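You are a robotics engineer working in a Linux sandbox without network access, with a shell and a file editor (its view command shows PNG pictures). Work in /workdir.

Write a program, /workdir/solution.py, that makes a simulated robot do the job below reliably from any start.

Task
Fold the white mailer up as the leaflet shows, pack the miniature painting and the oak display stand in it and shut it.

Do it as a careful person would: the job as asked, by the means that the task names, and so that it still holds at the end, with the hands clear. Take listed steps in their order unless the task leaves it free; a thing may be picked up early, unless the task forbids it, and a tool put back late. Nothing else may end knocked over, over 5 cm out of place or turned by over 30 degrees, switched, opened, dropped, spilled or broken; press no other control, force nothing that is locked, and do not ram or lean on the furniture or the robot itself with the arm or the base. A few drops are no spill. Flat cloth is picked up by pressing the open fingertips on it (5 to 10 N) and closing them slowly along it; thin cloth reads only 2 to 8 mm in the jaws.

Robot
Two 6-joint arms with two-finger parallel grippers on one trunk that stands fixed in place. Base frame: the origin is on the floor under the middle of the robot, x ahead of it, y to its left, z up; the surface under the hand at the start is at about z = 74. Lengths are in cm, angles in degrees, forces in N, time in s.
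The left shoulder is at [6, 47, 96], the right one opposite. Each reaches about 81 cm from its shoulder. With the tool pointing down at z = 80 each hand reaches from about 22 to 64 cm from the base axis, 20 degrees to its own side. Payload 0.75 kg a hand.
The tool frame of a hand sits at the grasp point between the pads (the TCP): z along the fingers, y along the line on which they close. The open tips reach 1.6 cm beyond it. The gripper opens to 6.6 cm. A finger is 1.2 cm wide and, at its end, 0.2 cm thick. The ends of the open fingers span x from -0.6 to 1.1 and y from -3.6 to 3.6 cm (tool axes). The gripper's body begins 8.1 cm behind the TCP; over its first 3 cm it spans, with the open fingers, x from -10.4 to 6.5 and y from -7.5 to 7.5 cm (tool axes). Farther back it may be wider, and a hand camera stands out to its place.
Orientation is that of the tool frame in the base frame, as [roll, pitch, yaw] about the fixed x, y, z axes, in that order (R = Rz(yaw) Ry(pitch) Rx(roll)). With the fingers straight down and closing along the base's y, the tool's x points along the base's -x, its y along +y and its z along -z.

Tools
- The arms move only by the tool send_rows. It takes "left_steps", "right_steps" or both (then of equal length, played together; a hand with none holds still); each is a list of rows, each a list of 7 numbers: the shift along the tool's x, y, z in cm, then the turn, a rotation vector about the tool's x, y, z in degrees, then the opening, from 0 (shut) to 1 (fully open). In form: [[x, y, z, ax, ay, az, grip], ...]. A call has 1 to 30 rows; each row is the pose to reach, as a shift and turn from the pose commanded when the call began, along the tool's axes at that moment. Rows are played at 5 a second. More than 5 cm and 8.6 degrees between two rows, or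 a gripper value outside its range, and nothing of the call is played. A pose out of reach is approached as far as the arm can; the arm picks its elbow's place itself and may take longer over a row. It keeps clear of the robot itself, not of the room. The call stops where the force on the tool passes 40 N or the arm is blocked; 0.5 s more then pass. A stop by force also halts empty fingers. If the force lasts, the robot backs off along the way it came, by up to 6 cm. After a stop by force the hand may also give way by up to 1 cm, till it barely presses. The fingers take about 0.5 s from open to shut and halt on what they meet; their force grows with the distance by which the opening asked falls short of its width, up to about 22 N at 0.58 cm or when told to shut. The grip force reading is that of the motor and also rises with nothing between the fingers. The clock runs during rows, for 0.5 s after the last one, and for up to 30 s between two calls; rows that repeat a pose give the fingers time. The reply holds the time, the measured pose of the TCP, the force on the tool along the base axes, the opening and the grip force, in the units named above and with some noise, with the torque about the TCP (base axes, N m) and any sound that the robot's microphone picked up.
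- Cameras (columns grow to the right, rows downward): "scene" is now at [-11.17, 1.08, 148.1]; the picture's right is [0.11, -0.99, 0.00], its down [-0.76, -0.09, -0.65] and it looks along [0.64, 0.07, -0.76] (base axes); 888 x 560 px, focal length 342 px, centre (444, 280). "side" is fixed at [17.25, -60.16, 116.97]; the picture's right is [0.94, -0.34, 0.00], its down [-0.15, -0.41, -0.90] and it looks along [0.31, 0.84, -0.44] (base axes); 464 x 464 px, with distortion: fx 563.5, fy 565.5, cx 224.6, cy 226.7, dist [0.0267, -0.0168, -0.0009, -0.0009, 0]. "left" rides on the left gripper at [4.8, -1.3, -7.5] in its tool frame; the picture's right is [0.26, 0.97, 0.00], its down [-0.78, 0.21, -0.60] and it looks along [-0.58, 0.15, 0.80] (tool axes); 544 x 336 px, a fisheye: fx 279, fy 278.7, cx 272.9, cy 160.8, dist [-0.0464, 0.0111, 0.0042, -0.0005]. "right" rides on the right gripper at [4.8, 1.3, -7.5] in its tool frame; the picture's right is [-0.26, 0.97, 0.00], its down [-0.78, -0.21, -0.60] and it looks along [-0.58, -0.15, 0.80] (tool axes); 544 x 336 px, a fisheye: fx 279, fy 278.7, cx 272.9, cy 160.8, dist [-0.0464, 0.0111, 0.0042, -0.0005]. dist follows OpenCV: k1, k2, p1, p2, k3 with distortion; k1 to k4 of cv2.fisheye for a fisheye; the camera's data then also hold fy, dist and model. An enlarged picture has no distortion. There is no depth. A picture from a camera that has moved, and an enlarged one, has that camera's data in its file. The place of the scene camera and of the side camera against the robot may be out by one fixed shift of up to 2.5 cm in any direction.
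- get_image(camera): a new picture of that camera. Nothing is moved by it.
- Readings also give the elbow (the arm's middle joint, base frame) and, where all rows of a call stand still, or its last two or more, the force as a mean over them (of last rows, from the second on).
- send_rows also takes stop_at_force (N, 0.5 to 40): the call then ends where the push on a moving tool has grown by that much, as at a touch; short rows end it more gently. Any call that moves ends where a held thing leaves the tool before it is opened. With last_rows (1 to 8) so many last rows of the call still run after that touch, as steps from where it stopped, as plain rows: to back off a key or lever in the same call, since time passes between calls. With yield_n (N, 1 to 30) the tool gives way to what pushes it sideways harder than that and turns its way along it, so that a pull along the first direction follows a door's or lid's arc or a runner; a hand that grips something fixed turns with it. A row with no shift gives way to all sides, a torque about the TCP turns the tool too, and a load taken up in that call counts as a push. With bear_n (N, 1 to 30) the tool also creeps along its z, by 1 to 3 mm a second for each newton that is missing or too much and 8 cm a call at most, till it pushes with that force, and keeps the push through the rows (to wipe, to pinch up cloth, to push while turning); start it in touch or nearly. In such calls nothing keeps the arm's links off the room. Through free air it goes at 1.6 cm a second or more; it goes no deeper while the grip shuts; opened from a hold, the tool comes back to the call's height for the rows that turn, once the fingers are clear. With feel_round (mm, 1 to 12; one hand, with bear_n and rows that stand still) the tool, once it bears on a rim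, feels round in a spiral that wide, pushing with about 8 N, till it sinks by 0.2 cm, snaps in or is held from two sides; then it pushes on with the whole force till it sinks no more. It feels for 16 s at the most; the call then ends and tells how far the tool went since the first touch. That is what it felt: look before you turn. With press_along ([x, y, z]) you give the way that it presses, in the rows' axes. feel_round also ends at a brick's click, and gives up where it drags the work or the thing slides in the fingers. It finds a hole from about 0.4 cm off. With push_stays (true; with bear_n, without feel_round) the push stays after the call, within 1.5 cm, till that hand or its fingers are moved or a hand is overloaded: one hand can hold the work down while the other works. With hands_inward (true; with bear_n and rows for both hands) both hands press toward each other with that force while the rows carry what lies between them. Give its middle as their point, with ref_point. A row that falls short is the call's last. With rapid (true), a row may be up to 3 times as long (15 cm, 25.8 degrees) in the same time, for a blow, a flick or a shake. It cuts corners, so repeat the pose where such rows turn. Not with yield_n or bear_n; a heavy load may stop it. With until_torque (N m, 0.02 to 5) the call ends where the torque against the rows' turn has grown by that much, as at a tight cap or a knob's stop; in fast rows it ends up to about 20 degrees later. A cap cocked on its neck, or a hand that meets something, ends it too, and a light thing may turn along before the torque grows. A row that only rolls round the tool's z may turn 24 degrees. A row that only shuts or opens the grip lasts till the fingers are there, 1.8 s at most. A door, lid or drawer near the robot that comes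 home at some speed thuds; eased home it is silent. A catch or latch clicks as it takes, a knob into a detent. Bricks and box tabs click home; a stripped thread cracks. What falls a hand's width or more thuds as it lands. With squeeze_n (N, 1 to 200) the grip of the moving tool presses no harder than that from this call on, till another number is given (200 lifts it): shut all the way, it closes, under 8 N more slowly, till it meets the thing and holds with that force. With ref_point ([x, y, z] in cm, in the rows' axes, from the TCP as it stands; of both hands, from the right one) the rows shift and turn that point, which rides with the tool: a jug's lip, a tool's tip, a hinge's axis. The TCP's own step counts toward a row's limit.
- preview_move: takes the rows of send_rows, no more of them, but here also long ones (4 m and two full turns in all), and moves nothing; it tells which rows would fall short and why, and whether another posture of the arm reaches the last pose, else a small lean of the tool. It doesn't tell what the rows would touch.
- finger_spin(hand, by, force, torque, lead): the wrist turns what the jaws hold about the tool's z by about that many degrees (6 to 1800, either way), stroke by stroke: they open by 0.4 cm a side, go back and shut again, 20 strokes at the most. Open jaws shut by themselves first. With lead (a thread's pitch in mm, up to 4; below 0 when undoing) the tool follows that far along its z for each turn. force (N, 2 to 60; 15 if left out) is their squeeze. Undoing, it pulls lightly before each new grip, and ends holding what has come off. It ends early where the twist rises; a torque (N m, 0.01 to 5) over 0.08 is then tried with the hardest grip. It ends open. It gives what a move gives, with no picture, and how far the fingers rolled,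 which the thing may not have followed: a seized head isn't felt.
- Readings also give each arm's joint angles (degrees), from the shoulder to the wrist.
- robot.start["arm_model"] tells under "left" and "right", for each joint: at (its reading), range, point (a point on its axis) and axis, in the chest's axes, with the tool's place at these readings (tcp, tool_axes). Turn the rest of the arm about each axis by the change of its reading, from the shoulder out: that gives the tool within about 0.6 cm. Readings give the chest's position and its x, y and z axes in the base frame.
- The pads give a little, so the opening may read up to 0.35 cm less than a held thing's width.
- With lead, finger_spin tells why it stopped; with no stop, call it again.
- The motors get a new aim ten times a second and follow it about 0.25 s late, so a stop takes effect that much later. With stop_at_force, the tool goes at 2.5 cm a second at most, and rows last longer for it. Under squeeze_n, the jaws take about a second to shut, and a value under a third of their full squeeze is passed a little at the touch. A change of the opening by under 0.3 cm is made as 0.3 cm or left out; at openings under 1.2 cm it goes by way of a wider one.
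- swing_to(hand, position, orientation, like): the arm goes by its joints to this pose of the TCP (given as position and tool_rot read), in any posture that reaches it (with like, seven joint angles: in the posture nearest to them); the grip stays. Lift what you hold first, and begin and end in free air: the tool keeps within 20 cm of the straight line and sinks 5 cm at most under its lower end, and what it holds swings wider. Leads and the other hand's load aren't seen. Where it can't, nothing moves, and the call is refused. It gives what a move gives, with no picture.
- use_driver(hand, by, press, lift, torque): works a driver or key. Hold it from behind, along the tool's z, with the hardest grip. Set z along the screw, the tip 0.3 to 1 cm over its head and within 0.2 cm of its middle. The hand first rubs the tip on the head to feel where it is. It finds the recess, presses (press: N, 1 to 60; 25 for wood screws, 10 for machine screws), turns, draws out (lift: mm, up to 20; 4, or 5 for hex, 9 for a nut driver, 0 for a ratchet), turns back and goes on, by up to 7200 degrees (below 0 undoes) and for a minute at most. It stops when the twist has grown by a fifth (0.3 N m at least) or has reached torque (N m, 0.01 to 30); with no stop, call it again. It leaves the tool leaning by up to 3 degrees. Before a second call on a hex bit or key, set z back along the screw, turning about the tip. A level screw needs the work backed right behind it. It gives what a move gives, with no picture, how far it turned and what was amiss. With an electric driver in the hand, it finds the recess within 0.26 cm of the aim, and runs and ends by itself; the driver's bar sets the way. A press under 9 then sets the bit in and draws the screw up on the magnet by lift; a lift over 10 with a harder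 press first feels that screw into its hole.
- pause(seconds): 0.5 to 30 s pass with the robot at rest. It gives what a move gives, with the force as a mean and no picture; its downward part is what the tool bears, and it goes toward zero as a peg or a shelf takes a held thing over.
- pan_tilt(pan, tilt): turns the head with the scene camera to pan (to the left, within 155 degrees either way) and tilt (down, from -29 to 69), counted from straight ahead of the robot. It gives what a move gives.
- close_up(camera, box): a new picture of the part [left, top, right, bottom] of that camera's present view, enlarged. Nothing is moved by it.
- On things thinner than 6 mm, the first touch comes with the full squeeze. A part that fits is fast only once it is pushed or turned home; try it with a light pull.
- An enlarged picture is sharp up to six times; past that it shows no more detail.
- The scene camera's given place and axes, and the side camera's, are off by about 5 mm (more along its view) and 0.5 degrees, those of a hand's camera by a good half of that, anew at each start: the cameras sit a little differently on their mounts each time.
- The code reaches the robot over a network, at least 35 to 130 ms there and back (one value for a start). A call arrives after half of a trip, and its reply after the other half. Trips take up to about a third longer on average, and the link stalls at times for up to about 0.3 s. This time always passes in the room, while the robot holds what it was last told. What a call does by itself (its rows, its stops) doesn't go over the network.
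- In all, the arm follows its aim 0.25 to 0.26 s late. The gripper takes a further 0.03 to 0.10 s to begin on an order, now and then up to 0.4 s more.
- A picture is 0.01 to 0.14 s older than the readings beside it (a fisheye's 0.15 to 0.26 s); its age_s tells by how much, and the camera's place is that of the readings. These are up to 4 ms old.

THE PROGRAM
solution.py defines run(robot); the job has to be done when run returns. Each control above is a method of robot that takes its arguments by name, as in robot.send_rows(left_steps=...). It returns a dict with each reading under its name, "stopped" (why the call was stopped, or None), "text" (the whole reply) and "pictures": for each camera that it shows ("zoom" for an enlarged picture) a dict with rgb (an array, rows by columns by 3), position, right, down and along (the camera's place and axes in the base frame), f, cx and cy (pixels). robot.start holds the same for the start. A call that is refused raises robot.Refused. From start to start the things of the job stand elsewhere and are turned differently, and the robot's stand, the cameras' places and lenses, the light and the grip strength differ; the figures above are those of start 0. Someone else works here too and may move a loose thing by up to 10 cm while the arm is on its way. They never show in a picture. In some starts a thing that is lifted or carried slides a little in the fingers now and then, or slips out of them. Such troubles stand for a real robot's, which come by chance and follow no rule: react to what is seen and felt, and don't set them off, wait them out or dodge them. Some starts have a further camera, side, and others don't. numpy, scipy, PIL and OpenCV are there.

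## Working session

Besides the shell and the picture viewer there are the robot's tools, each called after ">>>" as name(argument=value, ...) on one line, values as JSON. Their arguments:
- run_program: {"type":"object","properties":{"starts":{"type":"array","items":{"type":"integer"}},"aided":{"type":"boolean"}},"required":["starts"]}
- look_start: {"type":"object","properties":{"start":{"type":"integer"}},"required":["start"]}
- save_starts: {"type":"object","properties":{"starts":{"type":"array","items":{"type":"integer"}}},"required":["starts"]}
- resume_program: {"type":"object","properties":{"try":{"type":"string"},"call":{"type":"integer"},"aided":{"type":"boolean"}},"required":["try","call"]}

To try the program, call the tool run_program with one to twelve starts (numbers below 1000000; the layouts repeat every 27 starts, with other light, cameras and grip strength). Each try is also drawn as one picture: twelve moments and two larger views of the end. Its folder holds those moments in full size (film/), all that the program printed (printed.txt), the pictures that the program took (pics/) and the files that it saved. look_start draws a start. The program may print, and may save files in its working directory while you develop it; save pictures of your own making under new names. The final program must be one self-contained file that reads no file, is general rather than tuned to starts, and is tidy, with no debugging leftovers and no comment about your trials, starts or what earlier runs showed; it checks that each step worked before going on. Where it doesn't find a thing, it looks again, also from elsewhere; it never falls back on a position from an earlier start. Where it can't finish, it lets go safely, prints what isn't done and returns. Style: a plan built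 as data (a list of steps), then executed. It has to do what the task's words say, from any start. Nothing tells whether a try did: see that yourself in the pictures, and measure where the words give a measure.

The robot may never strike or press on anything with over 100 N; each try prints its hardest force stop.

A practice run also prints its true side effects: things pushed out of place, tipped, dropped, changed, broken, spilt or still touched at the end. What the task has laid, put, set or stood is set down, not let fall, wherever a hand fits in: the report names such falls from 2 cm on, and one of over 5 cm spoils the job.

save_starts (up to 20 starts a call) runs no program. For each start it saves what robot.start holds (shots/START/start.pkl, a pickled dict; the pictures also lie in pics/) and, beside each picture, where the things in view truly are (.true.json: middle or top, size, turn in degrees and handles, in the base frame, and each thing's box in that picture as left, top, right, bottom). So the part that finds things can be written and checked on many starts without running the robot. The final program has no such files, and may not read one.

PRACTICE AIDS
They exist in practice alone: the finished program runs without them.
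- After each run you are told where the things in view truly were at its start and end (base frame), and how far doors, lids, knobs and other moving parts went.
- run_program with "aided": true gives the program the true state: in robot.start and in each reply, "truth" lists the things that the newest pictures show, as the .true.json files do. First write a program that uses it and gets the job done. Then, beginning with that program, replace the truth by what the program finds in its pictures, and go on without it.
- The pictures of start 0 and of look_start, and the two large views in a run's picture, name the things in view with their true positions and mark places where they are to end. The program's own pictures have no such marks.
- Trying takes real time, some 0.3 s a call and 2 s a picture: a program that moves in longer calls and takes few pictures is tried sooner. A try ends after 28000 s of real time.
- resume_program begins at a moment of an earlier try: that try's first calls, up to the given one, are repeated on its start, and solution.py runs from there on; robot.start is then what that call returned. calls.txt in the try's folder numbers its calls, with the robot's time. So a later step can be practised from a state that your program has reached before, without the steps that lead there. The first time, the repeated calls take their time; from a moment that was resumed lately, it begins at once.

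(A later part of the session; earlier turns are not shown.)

>>> run_program(starts=[1,2,3,5,8,12,9,10], aided=true)

```text
start 1: the program ran to its end; ended at 882 s after 474 calls; force stops 3, the hardest at 40 N; side effects: none; picture: runs/063_start1/film.png
truly, at the start (base frame, cm): white mailer middle [36.4, 16.6, 74.1], turned -71.0 degrees; miniature painting middle [42.9, 48.8, 74.9], turned -47.0 degrees; white mailer inside top [36.8, 16.8, 74.3], turned -71.0 degrees; oak display stand middle [43.7, -16.2, 74.8], turned 94.0 degrees; white mailer left wall top middle [31.3, 31.4, 74.1], turned to 0.0 degrees (shut 90.0, open 0.0); white mailer left outer wall middle [32.4, 28.3, 74.1], turned to -0.0 degrees (shut 90.0, open 0.0); white mailer left inner wall middle [30.2, 34.4, 74.1], turned to 0.0 degrees (shut 90.0, open 0.0); white mailer left back ear middle [40.6, 30.3, 74.1], turned to 0.0 degrees (shut 90.0, open 0.0); white mailer left front ear middle [24.6, 24.7, 74.1], turned to -0.0 degrees (shut 90.0, open 0.0); white mailer left lid wing middle [49.2, 32.1, 74.1], turned to 0.0 degrees (shut 90.0, open 0.0); white mailer back wall middle [44.5, 19.5, 74.1], turned to -0.0 degrees (shut 90.0, open 0.0); white mailer right front ear middle [32.2, 3.0, 74.1], turned to -0.0 degrees (shut 90.0, open 0.0); white mailer lid middle [52.5, 22.3, 74.1], turned to -0.0 degrees (shut 90.0, open 0.0); white mailer front wall middle [28.3, 13.8, 74.1], turned to 0.0 degrees (shut 90.0, open 0.0); white mailer right outer wall middle [40.5, 5.0, 74.1], turned to -0.0 degrees (shut 90.0, open 0.0); white mailer right wall top middle [41.5, 1.9, 74.1], turned to 0.0 degrees (shut 90.0, open 0.0)
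truly, at the end (base frame, cm): white mailer middle [38.3, 5.9, 74.1], turned -73.0 degrees; miniature painting middle [41.9, 49.2, 74.9], turned 2.0 degrees; white mailer inside top [38.7, 6.0, 74.3], turned -73.0 degrees; oak display stand middle [48.7, -25.1, 74.8], turned 180.0 degrees; white mailer left lid wing middle [40.1, 16.9, 85.5], turned to 37.5 degrees (shut 90.0, open 0.0); white mailer left inner wall middle [33.1, 22.9, 78.2], turned to 12.3 degrees (shut 90.0, open 0.0); white mailer left wall top middle [33.8, 20.5, 76.1], turned to 11.7 degrees (shut 90.0, open 0.0); white mailer left back ear middle [39.1, 16.0, 77.3], turned to 80.8 degrees (shut 90.0, open 0.0); white mailer left outer wall middle [34.8, 17.6, 75.1], turned to 17.8 degrees (shut 90.0, open 0.0); white mailer left front ear middle [31.9, 14.3, 77.2], turned to 70.4 degrees (shut 90.0, open 0.0); white mailer right inner wall middle [43.7, -11.8, 75.5], turned to 23.6 degrees (shut 90.0, open 0.0); white mailer tuck flap middle [43.8, 7.6, 93.5], turned to 0.6 degrees (shut 90.0, open 0.0); white mailer lid middle [44.3, 7.8, 85.5], turned to 12.5 degrees (shut 90.0, open 0.0); white mailer right wall top middle [42.9, -9.0, 74.2], turned to 0.5 degrees (shut 90.0, open 0.0); white mailer right front ear middle [37.7, -4.6, 77.2], turned to 69.9 degrees (shut 90.0, open 0.0); white mailer right lid wing middle [47.3, -2.2, 85.5], turned to 0.3 degrees (shut 90.0, open 0.0)
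truly, parts that move: white mailer left wall top turns from 90 (shut) to 0 (open) degrees: 0 at the start, -8 to 18.3 on the way, 11.7 at the end; white mailer left outer wall turns from 90 (shut) to 0 (open) degrees: -0 at the start, -0.1 to 90.4 on the way, 17.8 at the end; white mailer left inner wall turns from 90 (shut) to 0 (open) degrees: 0 at the start, -25.1 to 51.5 on the way, 12.3 at the end; white mailer left back ear turns from 90 (shut) to 0 (open) degrees: 0 at the start, -8.3 to 136.4 on the way, 80.8 at the end; white mailer left front ear turns from 90 (shut) to 0 (open) degrees: -0 at the start, -6.7 to 146.3 on the way, 70.4 at the end; white mailer left lid wing turns from 90 (shut) to 0 (open) degrees: 0 at the start, 0 to 88.9 on the way, 37.5 at the end; white mailer back wall turns from 90 (shut) to 0 (open) degrees: -0 at the start, -0 to 140.1 on the way, 81 at the end; white mailer right front ear turns from 90 (shut) to 0 (open) degrees: -0 at the start, -6.7 to 145.2 on the way, 69.9 at the end
Try 1 to fold and lock the left side: stopped in row 22 (left hand): the force on the tool passed its limit at 40 N (the readings are from after the stop); the commanded pose is now the measured one
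Taking the left hand away: stopped in row 5 (left hand): the force on the tool passed its limit at 40 N (the readings are from after the stop); the commanded pose is now the measured one
Taking the left hand away: stopped in row 2 (left hand): the force on the tool passed its limit at 40 N (the readings are from after the stop); the commanded pose is now the measured one
Try 2 to fold and lock the left side: a pose is out of reach
Taking the left hand away: a pose is out of reach
Try 3 to fold and lock the left side: the mailer is not where it was
Try 4 to fold and lock the left side: the mailer is not where it was
Not done: 12 fold and lock the left side

start 2: the program ran to its end; ended at 1011 s after 526 calls; force stops 4, the hardest at 42 N; side effects: none; picture: runs/063_start2/film.png
truly, at the start (base frame, cm): white mailer middle [30.1, 17.0, 74.1], turned -62.0 degrees; miniature painting middle [43.4, 48.2, 74.9], turned 16.0 degrees; white mailer inside top [30.5, 17.2, 74.3], turned -62.0 degrees; oak display stand middle [33.1, -24.4, 74.8], turned 71.0 degrees; white mailer right front ear middle [28.0, 2.9, 74.1], turned to -0.0 degrees (shut 90.0, open 0.0); white mailer right outer wall middle [35.9, 6.1, 74.1], turned to -0.0 degrees (shut 90.0, open 0.0); white mailer right wall top middle [37.4, 3.2, 74.1], turned to 0.0 degrees (shut 90.0, open 0.0); white mailer right inner wall middle [38.9, 0.4, 74.1], turned to 0.0 degrees (shut 90.0, open 0.0); white mailer front wall middle [22.5, 13.0, 74.1], turned to 0.0 degrees (shut 90.0, open 0.0); white mailer left lid wing middle [40.4, 34.2, 74.1], turned to 0.0 degrees (shut 90.0, open 0.0); white mailer left back ear middle [32.2, 31.1, 74.1], turned to 0.0 degrees (shut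 90.0, open 0.0); white mailer right back ear middle [43.0, 10.8, 74.1], turned to 0.0 degrees (shut 90.0, open 0.0); white mailer left wall top middle [22.8, 30.7, 74.1], turned to 0.0 degrees (shut 90.0, open 0.0); white mailer left inner wall middle [21.3, 33.6, 74.1], turned to 0.0 degrees (shut 90.0, open 0.0); white mailer lid middle [45.2, 25.0, 74.1], turned to -0.0 degrees (shut 90.0, open 0.0); white mailer back wall middle [37.7, 21.0, 74.1], turned to -0.0 degrees (shut 90.0, open 0.0)
truly, at the end (base frame, cm): white mailer middle [42.5, 5.5, 74.1], turned -90.0 degrees; miniature painting middle [42.9, 48.8, 74.9], turned -2.0 degrees; white mailer inside top [42.9, 5.5, 74.3], turned -90.0 degrees; oak display stand middle [48.4, -26.0, 74.8], turned 0.0 degrees; white mailer left inner wall middle [42.3, 22.6, 79.5], turned to 2.5 degrees (shut 90.0, open 0.0); white mailer left lid wing middle [48.4, 15.4, 85.7], turned to 40.1 degrees (shut 90.0, open 0.0); white mailer left wall top middle [42.3, 20.3, 77.2], turned to 12.0 degrees (shut 90.0, open 0.0); white mailer left front ear middle [38.5, 15.3, 77.4], turned to 70.1 degrees (shut 90.0, open 0.0); white mailer left outer wall middle [42.4, 17.4, 75.6], turned to 29.0 degrees (shut 90.0, open 0.0); white mailer right inner wall middle [42.6, -13.0, 75.4], turned to 24.2 degrees (shut 90.0, open 0.0); white mailer left back ear middle [46.0, 14.8, 77.3], turned to 83.8 degrees (shut 90.0, open 0.0); white mailer right wall top middle [42.6, -10.1, 74.2], turned to 0.7 degrees (shut 90.0, open 0.0); white mailer right lid wing middle [50.0, -4.8, 85.5], turned to 0.4 degrees (shut 90.0, open 0.0); white mailer tuck flap middle [51.2, 5.6, 93.4], turned to 0.1 degrees (shut 90.0, open 0.0);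 white mailer right front ear middle [38.8, -3.7, 77.4], turned to 85.7 degrees (shut 90.0, open 0.0); white mailer right outer wall middle [42.6, -6.8, 74.2], turned to 0.3 degrees (shut 90.0, open 0.0)
truly, parts that move: white mailer right front ear turns from 90 (shut) to 0 (open) degrees: -0 at the start, -5.5 to 143.6 on the way, 85.7 at the end; white mailer right outer wall turns from 90 (shut) to 0 (open) degrees: -0 at the start, -0 to 13.3 on the way, 0.3 at the end; white mailer right wall top turns from 90 (shut) to 0 (open) degrees: 0 at the start, -0.4 to 2.3 on the way, 0.7 at the end; white mailer right inner wall turns from 90 (shut) to 0 (open) degrees: 0 at the start, 0 to 52.3 on the way, 24.2 at the end; white mailer front wall turns from 90 (shut) to 0 (open) degrees: 0 at the start, 0 to 138.6 on the way, 79.1 at the end; white mailer left lid wing turns from 90 (shut) to 0 (open) degrees: 0 at the start, 0 to 91.8 on the way, 40.1 at the end; white mailer left back ear turns from 90 (shut) to 0 (open) degrees: 0 at the start, -7.1 to 140.6 on the way, 83.8 at the end; white mailer right back ear turns from 90 (shut) to 0 (open) degrees: 0 at the start, -1.3 to 136.2 on the way, 81.1 at the end
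Try 1 to fold and lock the left side: stopped in row 21 (left hand): the force on the tool passed its limit at 40 N (the readings are from after the stop); the commanded pose is now the measured one
Taking the left hand away: stopped (right hand): the held thing left the tool; the commanded pose is now the measured one
Try 2 to fold and lock the left side: stopped in row 21 (left hand): the force on the tool passed its limit at 40 N (the readings are from after the stop); the commanded pose is now the measured one
Taking the left hand away: stopped (left hand): the force on the tool passed its limit at 40 N (the readings are from after the stop); the commanded pose is now the measured one
Taking the left hand away: stopped (right hand): the held thing left the tool; the commanded pose is now the measured one
Try 3 to fold and lock the left side: stopped in row 3 (left hand): the force on the tool passed its limit at 42 N (the readings are from after the stop); the commanded pose is now the measured one
Try 4 to fold and lock the left side: the mailer is not where it was
Not done: 12 fold and lock the left side

start 3: the program ran to its end; ended at 1505 s after 794 calls; force stops 3, the hardest at 40 N; side effects: none; picture: runs/063_start3/film.png
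truly, at the start (base frame, cm): white mailer middle [38.6, 10.6, 74.1], turned -77.0 degrees; miniature painting middle [37.7, 41.0, 74.9], turned -121.0 degrees; white mailer inside top [38.9, 10.7, 74.3], turned -77.0 degrees; oak display stand middle [60.1, -10.6, 74.8], turned 86.0 degrees; grey paint cup middle [45.0, -73.0, 94.6], turned 180.0 degrees; paint rag middle [53.6, -49.8, 92.3], its own corners [[53.4, -51.4, 91.4], [46.8, -59.9, 91.1], [40.6, -44.0, 91.6], [64.3, -41.1, 91.3]], 49% lying open; white mailer left back ear middle [44.3, 23.7, 74.1], turned to 0.0 degrees (shut 90.0, open 0.0); white mailer left inner wall middle [34.4, 28.9, 74.1], turned to 0.0 degrees (shut 90.0, open 0.0); white mailer left wall top middle [35.1, 25.8, 74.1], turned to 0.0 degrees (shut 90.0, open 0.0); white mailer left outer wall middle [35.8, 22.6, 74.1], turned to -0.0 degrees (shut 90.0, open 0.0); white mailer left lid wing middle [52.9, 24.5, 74.1], turned to 0.0 degrees (shut 90.0, open 0.0); white mailer left front ear middle [27.7, 19.9, 74.1], turned to -0.0 degrees (shut 90.0, open 0.0); white mailer back wall middle [47.0, 12.5, 74.1], turned to -0.0 degrees (shut 90.0, open 0.0); white mailer lid middle [55.2, 14.4, 74.1], turned to -0.0 degrees (shut 90.0, open 0.0); white mailer front wall middle [30.2, 8.7, 74.1], turned to 0.0 degrees (shut 90.0, open 0.0); white mailer tuck flap middle [63.0, 16.2, 74.1], turned to -0.0 degrees (shut 90.0, open 0.0)
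truly, at the end (base frame, cm): white mailer middle [37.0, 4.4, 74.1], turned -90.0 degrees; miniature painting middle [36.8, 7.6, 75.2], turned 7.0 degrees; white mailer inside top [37.4, 4.4, 74.3], turned -90.0 degrees; oak display stand middle [37.6, 1.2, 75.1], turned 0.0 degrees; white mailer left wall top middle [36.9, 13.4, 80.1], turned to 80.6 degrees (shut 90.0, open 0.0); white mailer left outer wall middle [36.9, 13.7, 77.1], turned to 89.6 degrees (shut 90.0, open 0.0); white mailer left lid wing middle [36.7, 12.3, 78.6], turned to 97.5 degrees (shut 90.0, open 0.0); white mailer left front ear middle [33.7, 13.4, 77.0], turned to 89.5 degrees (shut 90.0, open 0.0); white mailer left inner wall middle [36.9, 13.0, 77.3], turned to 98.6 degrees (shut 90.0, open 0.0); white mailer left back ear middle [40.0, 13.4, 76.9], turned to 89.5 degrees (shut 90.0, open 0.0); white mailer right wall top middle [37.0, -4.6, 80.1], turned to 80.1 degrees (shut 90.0, open 0.0); white mailer right outer wall middle [37.0, -5.0, 77.1], turned to 89.6 degrees (shut 90.0, open 0.0); white mailer right lid wing middle [36.7, -3.7, 78.6], turned to 92.9 degrees (shut 90.0, open 0.0); white mailer right front ear middle [33.8, -4.6, 77.0], turned to 89.5 degrees (shut 90.0, open 0.0); white mailer right inner wall middle [37.0, -4.3, 77.3], turned to 99.1 degrees (shut 90.0, open 0.0); white mailer right back ear middle [40.1, -4.6, 76.9], turned to 89.5 degrees (shut 90.0, open 0.0)
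truly, parts that move: white mailer left back ear turns from 90 (shut) to 0 (open) degrees: 0 at the start, -6.7 to 135.7 on the way, 89.5 at the end; white mailer left inner wall turns from 90 (shut) to 0 (open) degrees: 0 at the start, -13.3 to 109.4 on the way, 98.6 at the end; white mailer left wall top turns from 90 (shut) to 0 (open) degrees: 0 at the start, -0.4 to 98 on the way, 80.6 at the end; white mailer left outer wall turns from 90 (shut) to 0 (open) degrees: -0 at the start, -0.1 to 90.5 on the way, 89.6 at the end; white mailer left lid wing turns from 90 (shut) to 0 (open) degrees: 0 at the start, 0 to 164.3 on the way, 97.5 at the end; white mailer left front ear turns from 90 (shut) to 0 (open) degrees: -0 at the start, -5.2 to 139.7 on the way, 89.5 at the end; white mailer back wall turns from 90 (shut) to 0 (open) degrees: -0 at the start, -0 to 139.1 on the way, 91.3 at the end; white mailer lid turns from 90 (shut) to 0 (open) degrees: -0 at the start, -6 to 82.1 on the way, 81.7 at the end
Try 1 to raise the front wall: the front is at 10 degrees
Try 1 to fold and lock the left side: stopped in row 21 (left hand): the force on the tool passed its limit at 40 N (the readings are from after the stop); the commanded pose is now the measured one
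Taking the left hand away: stopped (right hand): the held thing left the tool; the commanded pose is now the measured one
Try 2 to fold and lock the left side: stopped in row 21 (left hand): the force on the tool passed its limit at 40 N (the readings are from after the stop); the commanded pose is now the measured one
Taking the left hand away: stopped (left hand): the force on the tool passed its limit at 40 N (the readings are from after the stop); the commanded pose is now the measured one
Taking the left hand away: stopped (right hand): the held thing left the tool; the commanded pose is now the measured one
Try 1 to bend the left wing: the left hand did not get hold of the card
Try 1 to fold the wings in: the right wing is at 85 degrees
All done.

start 5: the program ran to its end; ended at 999 s after 570 calls; force stops 0; side effects: none; picture: runs/063_start5/film.png
truly, at the start (base frame, cm): white mailer middle [32.6, 15.1, 74.1], turned -57.0 degrees; miniature painting middle [25.9, 46.7, 74.9], turned 76.0 degrees; white mailer inside top [32.9, 15.3, 74.3], turned -57.0 degrees; oak display stand middle [40.2, -23.5, 74.8], turned 154.0 degrees; white mailer right front ear middle [31.6, 0.8, 74.1], turned to -0.0 degrees (shut 90.0, open 0.0); white mailer front wall middle [25.4, 10.5, 74.1], turned to 0.0 degrees (shut 90.0, open 0.0); white mailer right outer wall middle [39.2, 4.7, 74.1], turned to -0.0 degrees (shut 90.0, open 0.0); white mailer right wall top middle [41.0, 1.9, 74.1], turned to 0.0 degrees (shut 90.0, open 0.0); white mailer right inner wall middle [42.7, -0.8, 74.1], turned to 0.0 degrees (shut 90.0, open 0.0); white mailer left lid wing middle [41.4, 33.0, 74.1], turned to 0.0 degrees (shut 90.0, open 0.0);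 white mailer left back ear middle [33.5, 29.3, 74.1], turned to 0.0 degrees (shut 90.0, open 0.0); white mailer right back ear middle [45.9, 10.0, 74.1], turned to 0.0 degrees (shut 90.0, open 0.0); white mailer lid middle [47.0, 24.2, 74.1], turned to -0.0 degrees (shut 90.0, open 0.0); white mailer left front ear middle [19.3, 20.2, 74.1], turned to -0.0 degrees (shut 90.0, open 0.0); white mailer back wall middle [39.9, 19.7, 74.1], turned to -0.0 degrees (shut 90.0, open 0.0); white mailer left outer wall middle [26.0, 25.4, 74.1], turned to -0.0 degrees (shut 90.0, open 0.0)
truly, at the end (base frame, cm): white mailer middle [28.8, 14.6, 74.1], turned -151.0 degrees; miniature painting middle [29.8, 15.6, 75.2], turned -60.0 degrees; white mailer inside top [29.0, 14.2, 74.3], turned -151.0 degrees; oak display stand middle [31.8, -16.5, 74.8], turned 179.0 degrees; white mailer left lid wing middle [40.0, 15.7, 85.5], turned to 13.6 degrees (shut 90.0, open 0.0); white mailer left wall top middle [36.7, 18.9, 80.1], turned to 80.3 degrees (shut 90.0, open 0.0); white mailer left front ear middle [35.2, 21.7, 77.0], turned to 89.5 degrees (shut 90.0, open 0.0); white mailer tuck flap middle [30.7, 11.2, 93.5], turned to 1.3 degrees (shut 90.0, open 0.0); white mailer left outer wall middle [37.0, 19.1, 77.1], turned to 89.6 degrees (shut 90.0, open 0.0); white mailer left inner wall middle [36.4, 18.8, 77.3], turned to 98.9 degrees (shut 90.0, open 0.0); white mailer lid middle [31.2, 10.3, 85.5], turned to 5.5 degrees (shut 90.0, open 0.0); white mailer left back ear middle [38.2, 16.2, 76.9], turned to 89.5 degrees (shut 90.0, open 0.0); white mailer front wall middle [26.1, 19.6, 77.1], turned to 89.5 degrees (shut 90.0, open 0.0); white mailer back wall middle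 [31.5, 9.7, 77.1], turned to 91.1 degrees (shut 90.0, open 0.0); white mailer right wall top middle [20.9, 10.2, 80.1], turned to 80.0 degrees (shut 90.0, open 0.0); paint rag middle [48.6, -54.8, 92.3], its own corners [[48.4, -56.4, 91.4], [41.8, -64.9, 91.1], [35.6, -49.0, 91.6], [59.3, -46.1, 91.3]], 49% lying open
truly, parts that move: white mailer right front ear turns from 90 (shut) to 0 (open) degrees: -0 at the start, -6.3 to 138.5 on the way, 89.5 at the end; white mailer front wall turns from 90 (shut) to 0 (open) degrees: 0 at the start, 0 to 139.1 on the way, 89.5 at the end; white mailer right outer wall turns from 90 (shut) to 0 (open) degrees: -0 at the start, -0 to 90.4 on the way, 89.6 at the end; white mailer right wall top turns from 90 (shut) to 0 (open) degrees: 0 at the start, -0.4 to 94.9 on the way, 80 at the end; white mailer right inner wall turns from 90 (shut) to 0 (open) degrees: 0 at the start, 0 to 109.8 on the way, 99.2 at the end; white mailer left lid wing turns from 90 (shut) to 0 (open) degrees: 0 at the start, 0 to 40.7 on the way, 13.6 at the end; white mailer left back ear turns from 90 (shut) to 0 (open) degrees: 0 at the start, -6.5 to 140.6 on the way, 89.5 at the end; white mailer right back ear turns from 90 (shut) to 0 (open) degrees: 0 at the start, -1.3 to 135.2 on the way, 89.5 at the end
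Try 1 to pack the stand: the mailer is not where it was
Try 2 to pack the stand: the mailer is not where it was
Try 3 to pack the stand: a pose is out of reach
Try 4 to pack the stand: the mailer is not where it was
Not done: 15 pack the stand

start 8: the program ran to its end; ended at 438 s after 300 calls; force stops 0; side effects: none; picture: runs/063_start8/film.png
truly, at the start (base frame, cm): white mailer middle [32.1, 16.1, 74.1], turned -125.0 degrees; miniature painting middle [40.9, 42.3, 74.9], turned -36.0 degrees; white mailer inside top [32.4, 15.9, 74.3], turned -125.0 degrees; oak display stand middle [49.2, -16.5, 74.8], turned -32.0 degrees; white mailer left inner wall middle [42.8, 31.6, 74.1], turned to 0.0 degrees (shut 90.0, open 0.0); white mailer left wall top middle [41.0, 28.9, 74.1], turned to 0.0 degrees (shut 90.0, open 0.0); white mailer left front ear middle [31.7, 30.4, 74.1], turned to -0.0 degrees (shut 90.0, open 0.0); white mailer left outer wall middle [39.1, 26.2, 74.1], turned to -0.0 degrees (shut 90.0, open 0.0); white mailer right back ear middle [32.5, 1.9, 74.1], turned to 0.0 degrees (shut 90.0, open 0.0); white mailer left back ear middle [45.6, 20.7, 74.1], turned to 0.0 degrees (shut 90.0, open 0.0); white mailer right wall top middle [23.2, 3.3, 74.1], turned to 0.0 degrees (shut 90.0, open 0.0); white mailer right inner wall middle [21.4, 0.7, 74.1], turned to 0.0 degrees (shut 90.0, open 0.0); white mailer right outer wall middle [25.1, 6.0, 74.1], turned to -0.0 degrees (shut 90.0, open 0.0); white mailer right lid wing middle [40.3, -2.1, 74.1], turned to 0.0 degrees (shut 90.0, open 0.0); white mailer front wall middle [25.1, 21.0, 74.1], turned to 0.0 degrees (shut 90.0, open 0.0); white mailer back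 wall middle [39.2, 11.2, 74.1], turned to -0.0 degrees (shut 90.0, open 0.0)
truly, at the end (base frame, cm): white mailer middle [33.2, 9.2, 74.2], turned -67.0 degrees; miniature painting middle [40.9, 50.1, 74.9], turned 0.0 degrees; white mailer inside top [33.6, 9.3, 74.3], turned -67.0 degrees; oak display stand middle [47.7, -24.9, 74.8], turned 2.0 degrees; white mailer left inner wall middle [26.0, 26.3, 75.4], turned to 23.6 degrees (shut 90.0, open 0.0); white mailer left back ear middle [36.6, 23.1, 74.2], turned to 0.2 degrees (shut 90.0, open 0.0); white mailer left lid wing middle [45.0, 25.3, 74.8], turned to 16.2 degrees (shut 90.0, open 0.0); white mailer left wall top middle [27.2, 23.6, 74.2], turned to 0.1 degrees (shut 90.0, open 0.0); white mailer left outer wall middle [28.4, 20.5, 74.2], turned to 0.2 degrees (shut 90.0, open 0.0); white mailer left front ear middle [22.5, 17.2, 76.8], turned to 0.0 degrees (shut 90.0, open 0.0); white mailer right inner wall middle [40.4, -7.9, 75.3], turned to 22.3 degrees (shut 90.0, open 0.0); white mailer back wall middle [41.1, 12.5, 74.1], turned to 0.0 degrees (shut 90.0, open 0.0); white mailer right front ear middle [31.4, -4.0, 76.8], turned to 0.0 degrees (shut 90.0, open 0.0); white mailer lid middle [48.9, 15.8, 74.2], turned to 0.0 degrees (shut 90.0, open 0.0); white mailer right wall top middle [39.2, -5.2, 74.2], turned to 0.2 degrees (shut 90.0, open 0.0); paint rag middle [48.6, -54.8, 92.3], its own corners [[48.4, -56.4, 91.4], [41.8, -64.9, 91.1], [35.6, -49.0, 91.6], [59.3, -46.1, 91.3]], 49% lying open
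truly, parts that move: white mailer left inner wall turns from 90 (shut) to 0 (open) degrees: 0 at the start, 0 to 51.5 on the way, 23.6 at the end; white mailer left wall top turns from 90 (shut) to 0 (open) degrees: 0 at the start, -0.3 to 1 on the way, 0.1 at the end; white mailer left front ear turns from 90 (shut) to 0 (open) degrees: -0 at the start, -0 to -0 on the way, 0 at the end; white mailer left outer wall turns from 90 (shut) to 0 (open) degrees: -0 at the start, -0 to 0.3 on the way, 0.2 at the end; white mailer right back ear turns from 90 (shut) to 0 (open) degrees: 0 at the start, 0 to 0 on the way, 0 at the end; white mailer left back ear turns from 90 (shut) to 0 (open) degrees: 0 at the start, 0 to 0.2 on the way, 0.2 at the end; white mailer right wall top turns from 90 (shut) to 0 (open) degrees: 0 at the start, -0.3 to 0.3 on the way, 0.2 at the end; white mailer right inner wall turns from 90 (shut) to 0 (open) degrees: 0 at the start, 0 to 51.8 on the way, 22.3 at the end
Try 1 to raise the front wall: the front is at 11 degrees
Try 1 to fold the front wall up: the left hand cannot reach [32.2  0.6 75.4]
Try 2 to fold the front wall up: the left hand cannot reach [32.2  0.7 75.4]
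Try 3 to fold the front wall up: the left hand cannot reach [32.2  0.7 75.4]
Try 4 to fold the front wall up: the left hand cannot reach [32.2  0.7 75.4]
Not done: 7 fold the front wall up

start 12: the program ran to its end; ended at 1045 s after 582 calls; force stops 0; side effects: none; picture: runs/063_start12/film.png
truly, at the start (base frame, cm): white mailer middle [30.0, 8.8, 74.1], turned -118.0 degrees; miniature painting middle [54.8, 36.6, 74.9], turned -46.0 degrees; white mailer inside top [30.4, 8.6, 74.3], turned -118.0 degrees; oak display stand middle [26.8, -19.8, 74.8], turned -9.0 degrees; white mailer right back ear middle [32.1, -5.3, 74.1], turned to 0.0 degrees (shut 90.0, open 0.0); white mailer right outer wall middle [24.3, -2.1, 74.1], turned to -0.0 degrees (shut 90.0, open 0.0); white mailer right wall top middle [22.7, -5.0, 74.1], turned to 0.0 degrees (shut 90.0, open 0.0); white mailer right inner wall middle [21.2, -7.8, 74.1], turned to 0.0 degrees (shut 90.0, open 0.0); white mailer back wall middle [37.6, 4.7, 74.1], turned to -0.0 degrees (shut 90.0, open 0.0); white mailer right lid wing middle [40.3, -8.4, 74.1], turned to 0.0 degrees (shut 90.0, open 0.0); white mailer right front ear middle [17.2, 2.6, 74.1], turned to -0.0 degrees (shut 90.0, open 0.0); white mailer left wall top middle [37.3, 22.6, 74.1], turned to 0.0 degrees (shut 90.0, open 0.0); white mailer left inner wall middle [38.8, 25.4, 74.1], turned to 0.0 degrees (shut 90.0, open 0.0); white mailer left front ear middle [27.9, 22.9, 74.1], turned to -0.0 degrees (shut 90.0, open 0.0); white mailer left outer wall middle [35.8, 19.7, 74.1], turned to -0.0 degrees (shut 90.0, open 0.0); white mailer lid middle [45.1, 0.8, 74.1], turned to -0.0 degrees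 (shut 90.0, open 0.0)
truly, at the end (base frame, cm): white mailer middle [33.8, 15.5, 74.2], turned -144.0 degrees; miniature painting middle [35.3, 16.6, 75.2], turned -49.0 degrees; white mailer inside top [34.0, 15.2, 74.3], turned -144.0 degrees; oak display stand middle [32.4, -16.6, 74.8], turned -1.0 degrees; white mailer tuck flap middle [33.8, 15.4, 92.5], turned to 0.1 degrees (shut 90.0, open 0.0); white mailer left lid wing middle [43.8, 19.2, 85.0], turned to 12.2 degrees (shut 90.0, open 0.0); white mailer left wall top middle [41.1, 20.8, 80.0], turned to 90.5 degrees (shut 90.0, open 0.0); white mailer left front ear middle [39.2, 23.4, 77.0], turned to 89.5 degrees (shut 90.0, open 0.0); white mailer lid middle [35.7, 12.8, 85.1], turned to 22.2 degrees (shut 90.0, open 0.0); white mailer left outer wall middle [41.3, 21.0, 77.1], turned to 89.5 degrees (shut 90.0, open 0.0); white mailer left inner wall middle [40.8, 20.6, 77.1], turned to 88.8 degrees (shut 90.0, open 0.0); white mailer front wall middle [30.4, 20.1, 77.1], turned to 89.5 degrees (shut 90.0, open 0.0); white mailer left back ear middle [42.9, 18.3, 76.9], turned to 89.5 degrees (shut 90.0, open 0.0); white mailer back wall middle [37.0, 11.0, 77.1], turned to 91.2 degrees (shut 90.0, open 0.0); white mailer right wall top middle [26.4, 10.3, 80.0], turned to 95.0 degrees (shut 90.0, open 0.0); white mailer right lid wing middle [27.2, 6.9, 85.1], turned to 2.5 degrees (shut 90.0, open 0.0)
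truly, parts that move: white mailer right back ear turns from 90 (shut) to 0 (open) degrees: 0 at the start, -1.2 to 136.2 on the way, 89.5 at the end; white mailer right outer wall turns from 90 (shut) to 0 (open) degrees: -0 at the start, -0 to 90.4 on the way, 89.6 at the end; white mailer right wall top turns from 90 (shut) to 0 (open) degrees: 0 at the start, -0.3 to 98 on the way, 95 at the end; white mailer right inner wall turns from 90 (shut) to 0 (open) degrees: 0 at the start, 0 to 107.8 on the way, 84.3 at the end; white mailer back wall turns from 90 (shut) to 0 (open) degrees: -0 at the start, -0 to 139.7 on the way, 91.2 at the end; white mailer right lid wing turns from 90 (shut) to 0 (open) degrees: 0 at the start, 0 to 11.3 on the way, 2.5 at the end; white mailer right front ear turns from 90 (shut) to 0 (open) degrees: -0 at the start, -6.7 to 142.2 on the way, 89.5 at the end; white mailer left wall top turns from 90 (shut) to 0 (open) degrees: 0 at the start, -0.2 to 97.4 on the way, 90.5 at the end
Try 1 to raise the front wall: the front is at 9 degrees
Try 1 to pack the stand: the mailer is not where it was
Try 2 to pack the stand: the mailer is not where it was
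Try 3 to pack the stand: the mailer is not where it was
Try 4 to pack the stand: the right hand cannot reach [42.4 19.1 84. ]
Not done: 15 pack the stand

start 9: the program ran to its end; ended at 975 s after 501 calls; force stops 2, the hardest at 40 N; side effects: none; picture: runs/063_start9/film.png
truly, at the start (base frame, cm): white mailer middle [32.0, 18.6, 74.1], turned -113.0 degrees; miniature painting middle [31.8, 50.0, 74.9], turned 41.0 degrees; white mailer inside top [32.3, 18.5, 74.3], turned -113.0 degrees; oak display stand middle [44.6, -12.9, 74.8], turned 137.0 degrees; white mailer right wall top middle [25.9, 4.3, 74.1], turned to 0.0 degrees (shut 90.0, open 0.0); white mailer right outer wall middle [27.2, 7.3, 74.1], turned to -0.0 degrees (shut 90.0, open 0.0); white mailer right inner wall middle [24.7, 1.3, 74.1], turned to 0.0 degrees (shut 90.0, open 0.0); white mailer right back ear middle [35.3, 4.8, 74.1], turned to 0.0 degrees (shut 90.0, open 0.0); white mailer right front ear middle [19.7, 11.3, 74.1], turned to -0.0 degrees (shut 90.0, open 0.0); white mailer right lid wing middle [43.7, 2.4, 74.1], turned to 0.0 degrees (shut 90.0, open 0.0); white mailer left front ear middle [28.6, 32.5, 74.1], turned to -0.0 degrees (shut 90.0, open 0.0); white mailer back wall middle [39.9, 15.3, 74.1], turned to -0.0 degrees (shut 90.0, open 0.0); white mailer front wall middle [24.1, 22.0, 74.1], turned to 0.0 degrees (shut 90.0, open 0.0); white mailer left wall top middle [38.0, 33.0, 74.1], turned to 0.0 degrees (shut 90.0, open 0.0); white mailer left inner wall middle [39.3, 36.0, 74.1], turned to 0.0 degrees (shut 90.0, open 0.0); white mailer left outer wall middle [36.7, 30.0, 74.1], turned to -0.0 degrees (shut 90.0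, open 0.0)
truly, at the end (base frame, cm): white mailer middle [42.1, -3.8, 74.2], turned -69.0 degrees; miniature painting middle [41.8, 49.7, 74.9], turned 1.0 degrees; white mailer inside top [42.4, -3.7, 74.3], turned -69.0 degrees; oak display stand middle [48.2, -25.0, 74.8], turned -179.0 degrees; white mailer right front ear middle [42.2, -13.5, 77.3], turned to 87.7 degrees (shut 90.0, open 0.0); white mailer right inner wall middle [48.8, -21.1, 75.7], turned to 23.5 degrees (shut 90.0, open 0.0); white mailer right wall top middle [47.8, -18.3, 74.4], turned to 0.6 degrees (shut 90.0, open 0.0); white mailer left inner wall middle [36.5, 10.5, 81.5], turned to 1.4 degrees (shut 90.0, open 0.0); white mailer right outer wall middle [46.6, -15.3, 74.3], turned to 1.8 degrees (shut 90.0, open 0.0); white mailer right lid wing middle [53.2, -10.6, 85.4], turned to 0.2 degrees (shut 90.0, open 0.0); white mailer right back ear middle [48.9, -11.1, 77.4], turned to 83.2 degrees (shut 90.0, open 0.0); paint rag middle [48.6, -49.8, 92.3], its own corners [[48.4, -51.4, 91.4], [41.8, -59.9, 91.1], [35.6, -44.0, 91.6], [59.3, -41.1, 91.3]], 49% lying open; white mailer front wall middle [36.5, -6.0, 77.2], turned to 83.7 degrees (shut 90.0, open 0.0); white mailer left lid wing middle [44.4, 7.4, 85.8], turned to 51.7 degrees (shut 90.0, open 0.0); white mailer left wall top middle [37.2, 8.6, 79.0], turned to 1.2 degrees (shut 90.0, open 0.0); white mailer lid middle [49.4, -0.9, 85.3], turned to -1.2 degrees (shut 90.0, open 0.0)
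truly, parts that move: white mailer right wall top turns from 90 (shut) to 0 (open) degrees: 0 at the start, -0.3 to 0.7 on the way, 0.6 at the end; white mailer right outer wall turns from 90 (shut) to 0 (open) degrees: -0 at the start, -0 to 4 on the way, 1.8 at the end; white mailer right inner wall turns from 90 (shut) to 0 (open) degrees: 0 at the start, 0 to 51.5 on the way, 23.5 at the end; white mailer right back ear turns from 90 (shut) to 0 (open) degrees: 0 at the start, -1.3 to 139.8 on the way, 83.2 at the end; white mailer right front ear turns from 90 (shut) to 0 (open) degrees: -0 at the start, -7.1 to 147.2 on the way, 87.7 at the end; white mailer right lid wing turns from 90 (shut) to 0 (open) degrees: 0 at the start, 0 to 0.2 on the way, 0.2 at the end; white mailer left front ear turns from 90 (shut) to 0 (open) degrees: -0 at the start, -7.1 to 147.8 on the way, 87.7 at the end; white mailer back wall turns from 90 (shut) to 0 (open) degrees: -0 at the start, -0 to 137.4 on the way, 79.6 at the end
Try 1 to move the stand clear of the folding: the oak display stand is not where it was
Try 1 to fold and lock the left side: stopped in row 3 (left hand): the force on the tool passed its limit at 40 N (the readings are from after the stop); the commanded pose is now the measured one
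Try 2 to fold and lock the left side: the right hand did not get hold of the card
Try 3 to fold and lock the left side: stopped in row 3 (left hand): the force on the tool passed its limit at 40 N (the readings are from after the stop); the commanded pose is now the measured one
Try 4 to fold and lock the left side: a pose is out of reach
Not done: 12 fold and lock the left side

start 10: the program ran to its end; ended at 853 s after 465 calls; force stops 3, the hardest at 40 N; side effects: none; picture: runs/063_start10/film.png
truly, at the start (base frame, cm): white mailer middle [30.6, 15.4, 74.1], turned -78.0 degrees; miniature painting middle [52.3, 40.7, 74.9], turned 147.0 degrees; white mailer inside top [31.0, 15.5, 74.3], turned -78.0 degrees; oak display stand middle [42.1, -11.6, 74.8], turned -146.0 degrees; white mailer right front ear middle [24.7, 2.4, 74.1], turned to -0.0 degrees (shut 90.0, open 0.0); white mailer right wall top middle [33.8, 0.2, 74.1], turned to 0.0 degrees (shut 90.0, open 0.0); white mailer right outer wall middle [33.1, 3.4, 74.1], turned to -0.0 degrees (shut 90.0, open 0.0); white mailer right inner wall middle [34.5, -3.0, 74.1], turned to 0.0 degrees (shut 90.0, open 0.0); white mailer right back ear middle [41.3, 5.9, 74.1], turned to 0.0 degrees (shut 90.0, open 0.0); white mailer front wall middle [22.2, 13.6, 74.1], turned to 0.0 degrees (shut 90.0, open 0.0); white mailer back wall middle [39.0, 17.2, 74.1], turned to -0.0 degrees (shut 90.0, open 0.0); white mailer left inner wall middle [26.7, 33.8, 74.1], turned to 0.0 degrees (shut 90.0, open 0.0); white mailer left wall top middle [27.4, 30.7, 74.1], turned to 0.0 degrees (shut 90.0, open 0.0); white mailer left back ear middle [36.5, 28.4, 74.1], turned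 to 0.0 degrees (shut 90.0, open 0.0); white mailer left outer wall middle [28.1, 27.4, 74.1], turned to -0.0 degrees (shut 90.0, open 0.0); white mailer right lid wing middle [49.5, 8.8, 74.1], turned to 0.0 degrees (shut 90.0, open 0.0)
truly, at the end (base frame, cm): white mailer middle [35.2, 14.8, 79.4], turned -70.0 degrees; miniature painting middle [42.2, 49.2, 74.9], turned -180.0 degrees; white mailer inside top [35.4, 14.9, 79.1], turned -70.0 degrees; oak display stand middle [48.2, -25.6, 74.8], turned -180.0 degrees; white mailer left front ear middle [33.5, 24.0, 83.8], turned to 85.9 degrees (shut 90.0, open 0.0); white mailer left inner wall middle [33.2, 32.6, 81.1], turned to 12.3 degrees (shut 90.0, open 0.0); white mailer left wall top middle [32.0, 29.7, 80.3], turned to 11.1 degrees (shut 90.0, open 0.0); white mailer left outer wall middle [31.9, 26.5, 79.8], turned to 21.7 degrees (shut 90.0, open 0.0); white mailer front wall middle [35.7, 15.0, 86.1], turned to 83.0 degrees (shut 90.0, open 0.0); white mailer left back ear middle [36.5, 25.2, 76.6], turned to 82.4 degrees (shut 90.0, open 0.0); white mailer left lid wing middle [44.5, 28.5, 75.8], turned to 47.0 degrees (shut 90.0, open 0.0); paint rag middle [48.6, -49.8, 92.3], its own corners [[48.4, -51.4, 91.4], [41.9, -59.9, 91.1], [35.6, -43.9, 91.6], [59.3, -41.1, 91.3]], 49% lying open; white mailer back wall middle [39.9, 16.5, 74.2], turned to 69.5 degrees (shut 90.0, open 0.0); white mailer lid middle [47.8, 19.4, 74.2], turned to -0.8 degrees (shut 90.0, open 0.0); white mailer right front ear middle [40.1, 5.9, 84.0], turned to 66.0 degrees (shut 90.0, open 0.0); white mailer tuck flap middle [55.3, 22.2, 74.2], turned to 0.5 degrees (shut 90.0, open 0.0)
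truly, parts that move: white mailer right front ear turns from 90 (shut) to 0 (open) degrees: -0 at the start, -7.4 to 135.7 on the way, 66 at the end; white mailer right wall top turns from 90 (shut) to 0 (open) degrees: 0 at the start, -0.3 to 4 on the way, 1.2 at the end; white mailer right outer wall turns from 90 (shut) to 0 (open) degrees: -0 at the start, -0 to 3.3 on the way, 1 at the end; white mailer right inner wall turns from 90 (shut) to 0 (open) degrees: 0 at the start, 0 to 51.4 on the way, 23.9 at the end; white mailer right back ear turns from 90 (shut) to 0 (open) degrees: 0 at the start, -1.2 to 133.4 on the way, 63.8 at the end; white mailer front wall turns from 90 (shut) to 0 (open) degrees: 0 at the start, 0 to 140 on the way, 83 at the end; white mailer back wall turns from 90 (shut) to 0 (open) degrees: -0 at the start, -0.1 to 140.1 on the way, 69.5 at the end; white mailer left inner wall turns from 90 (shut) to 0 (open) degrees: 0 at the start, -17.6 to 51.8 on the way, 12.3 at the end
Try 1 to raise the front wall: the front is at 12 degrees
Try 1 to fold and lock the left side: stopped in row 21 (left hand): the force on the tool passed its limit at 40 N (the readings are from after the stop); the commanded pose is now the measured one
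Taking the left hand away: stopped in row 5 (left hand): the force on the tool passed its limit at 40 N (the readings are from after the stop); the commanded pose is now the measured one
Taking the left hand away: stopped in row 2 (left hand): the force on the tool passed its limit at 40 N (the readings are from after the stop); the commanded pose is now the measured one
Try 2 to fold and lock the left side: the mailer cannot be found
Try 3 to fold and lock the left side: the mailer cannot be found
Try 4 to fold and lock the left side: the mailer cannot be found
Not done: 12 fold and lock the left side
```

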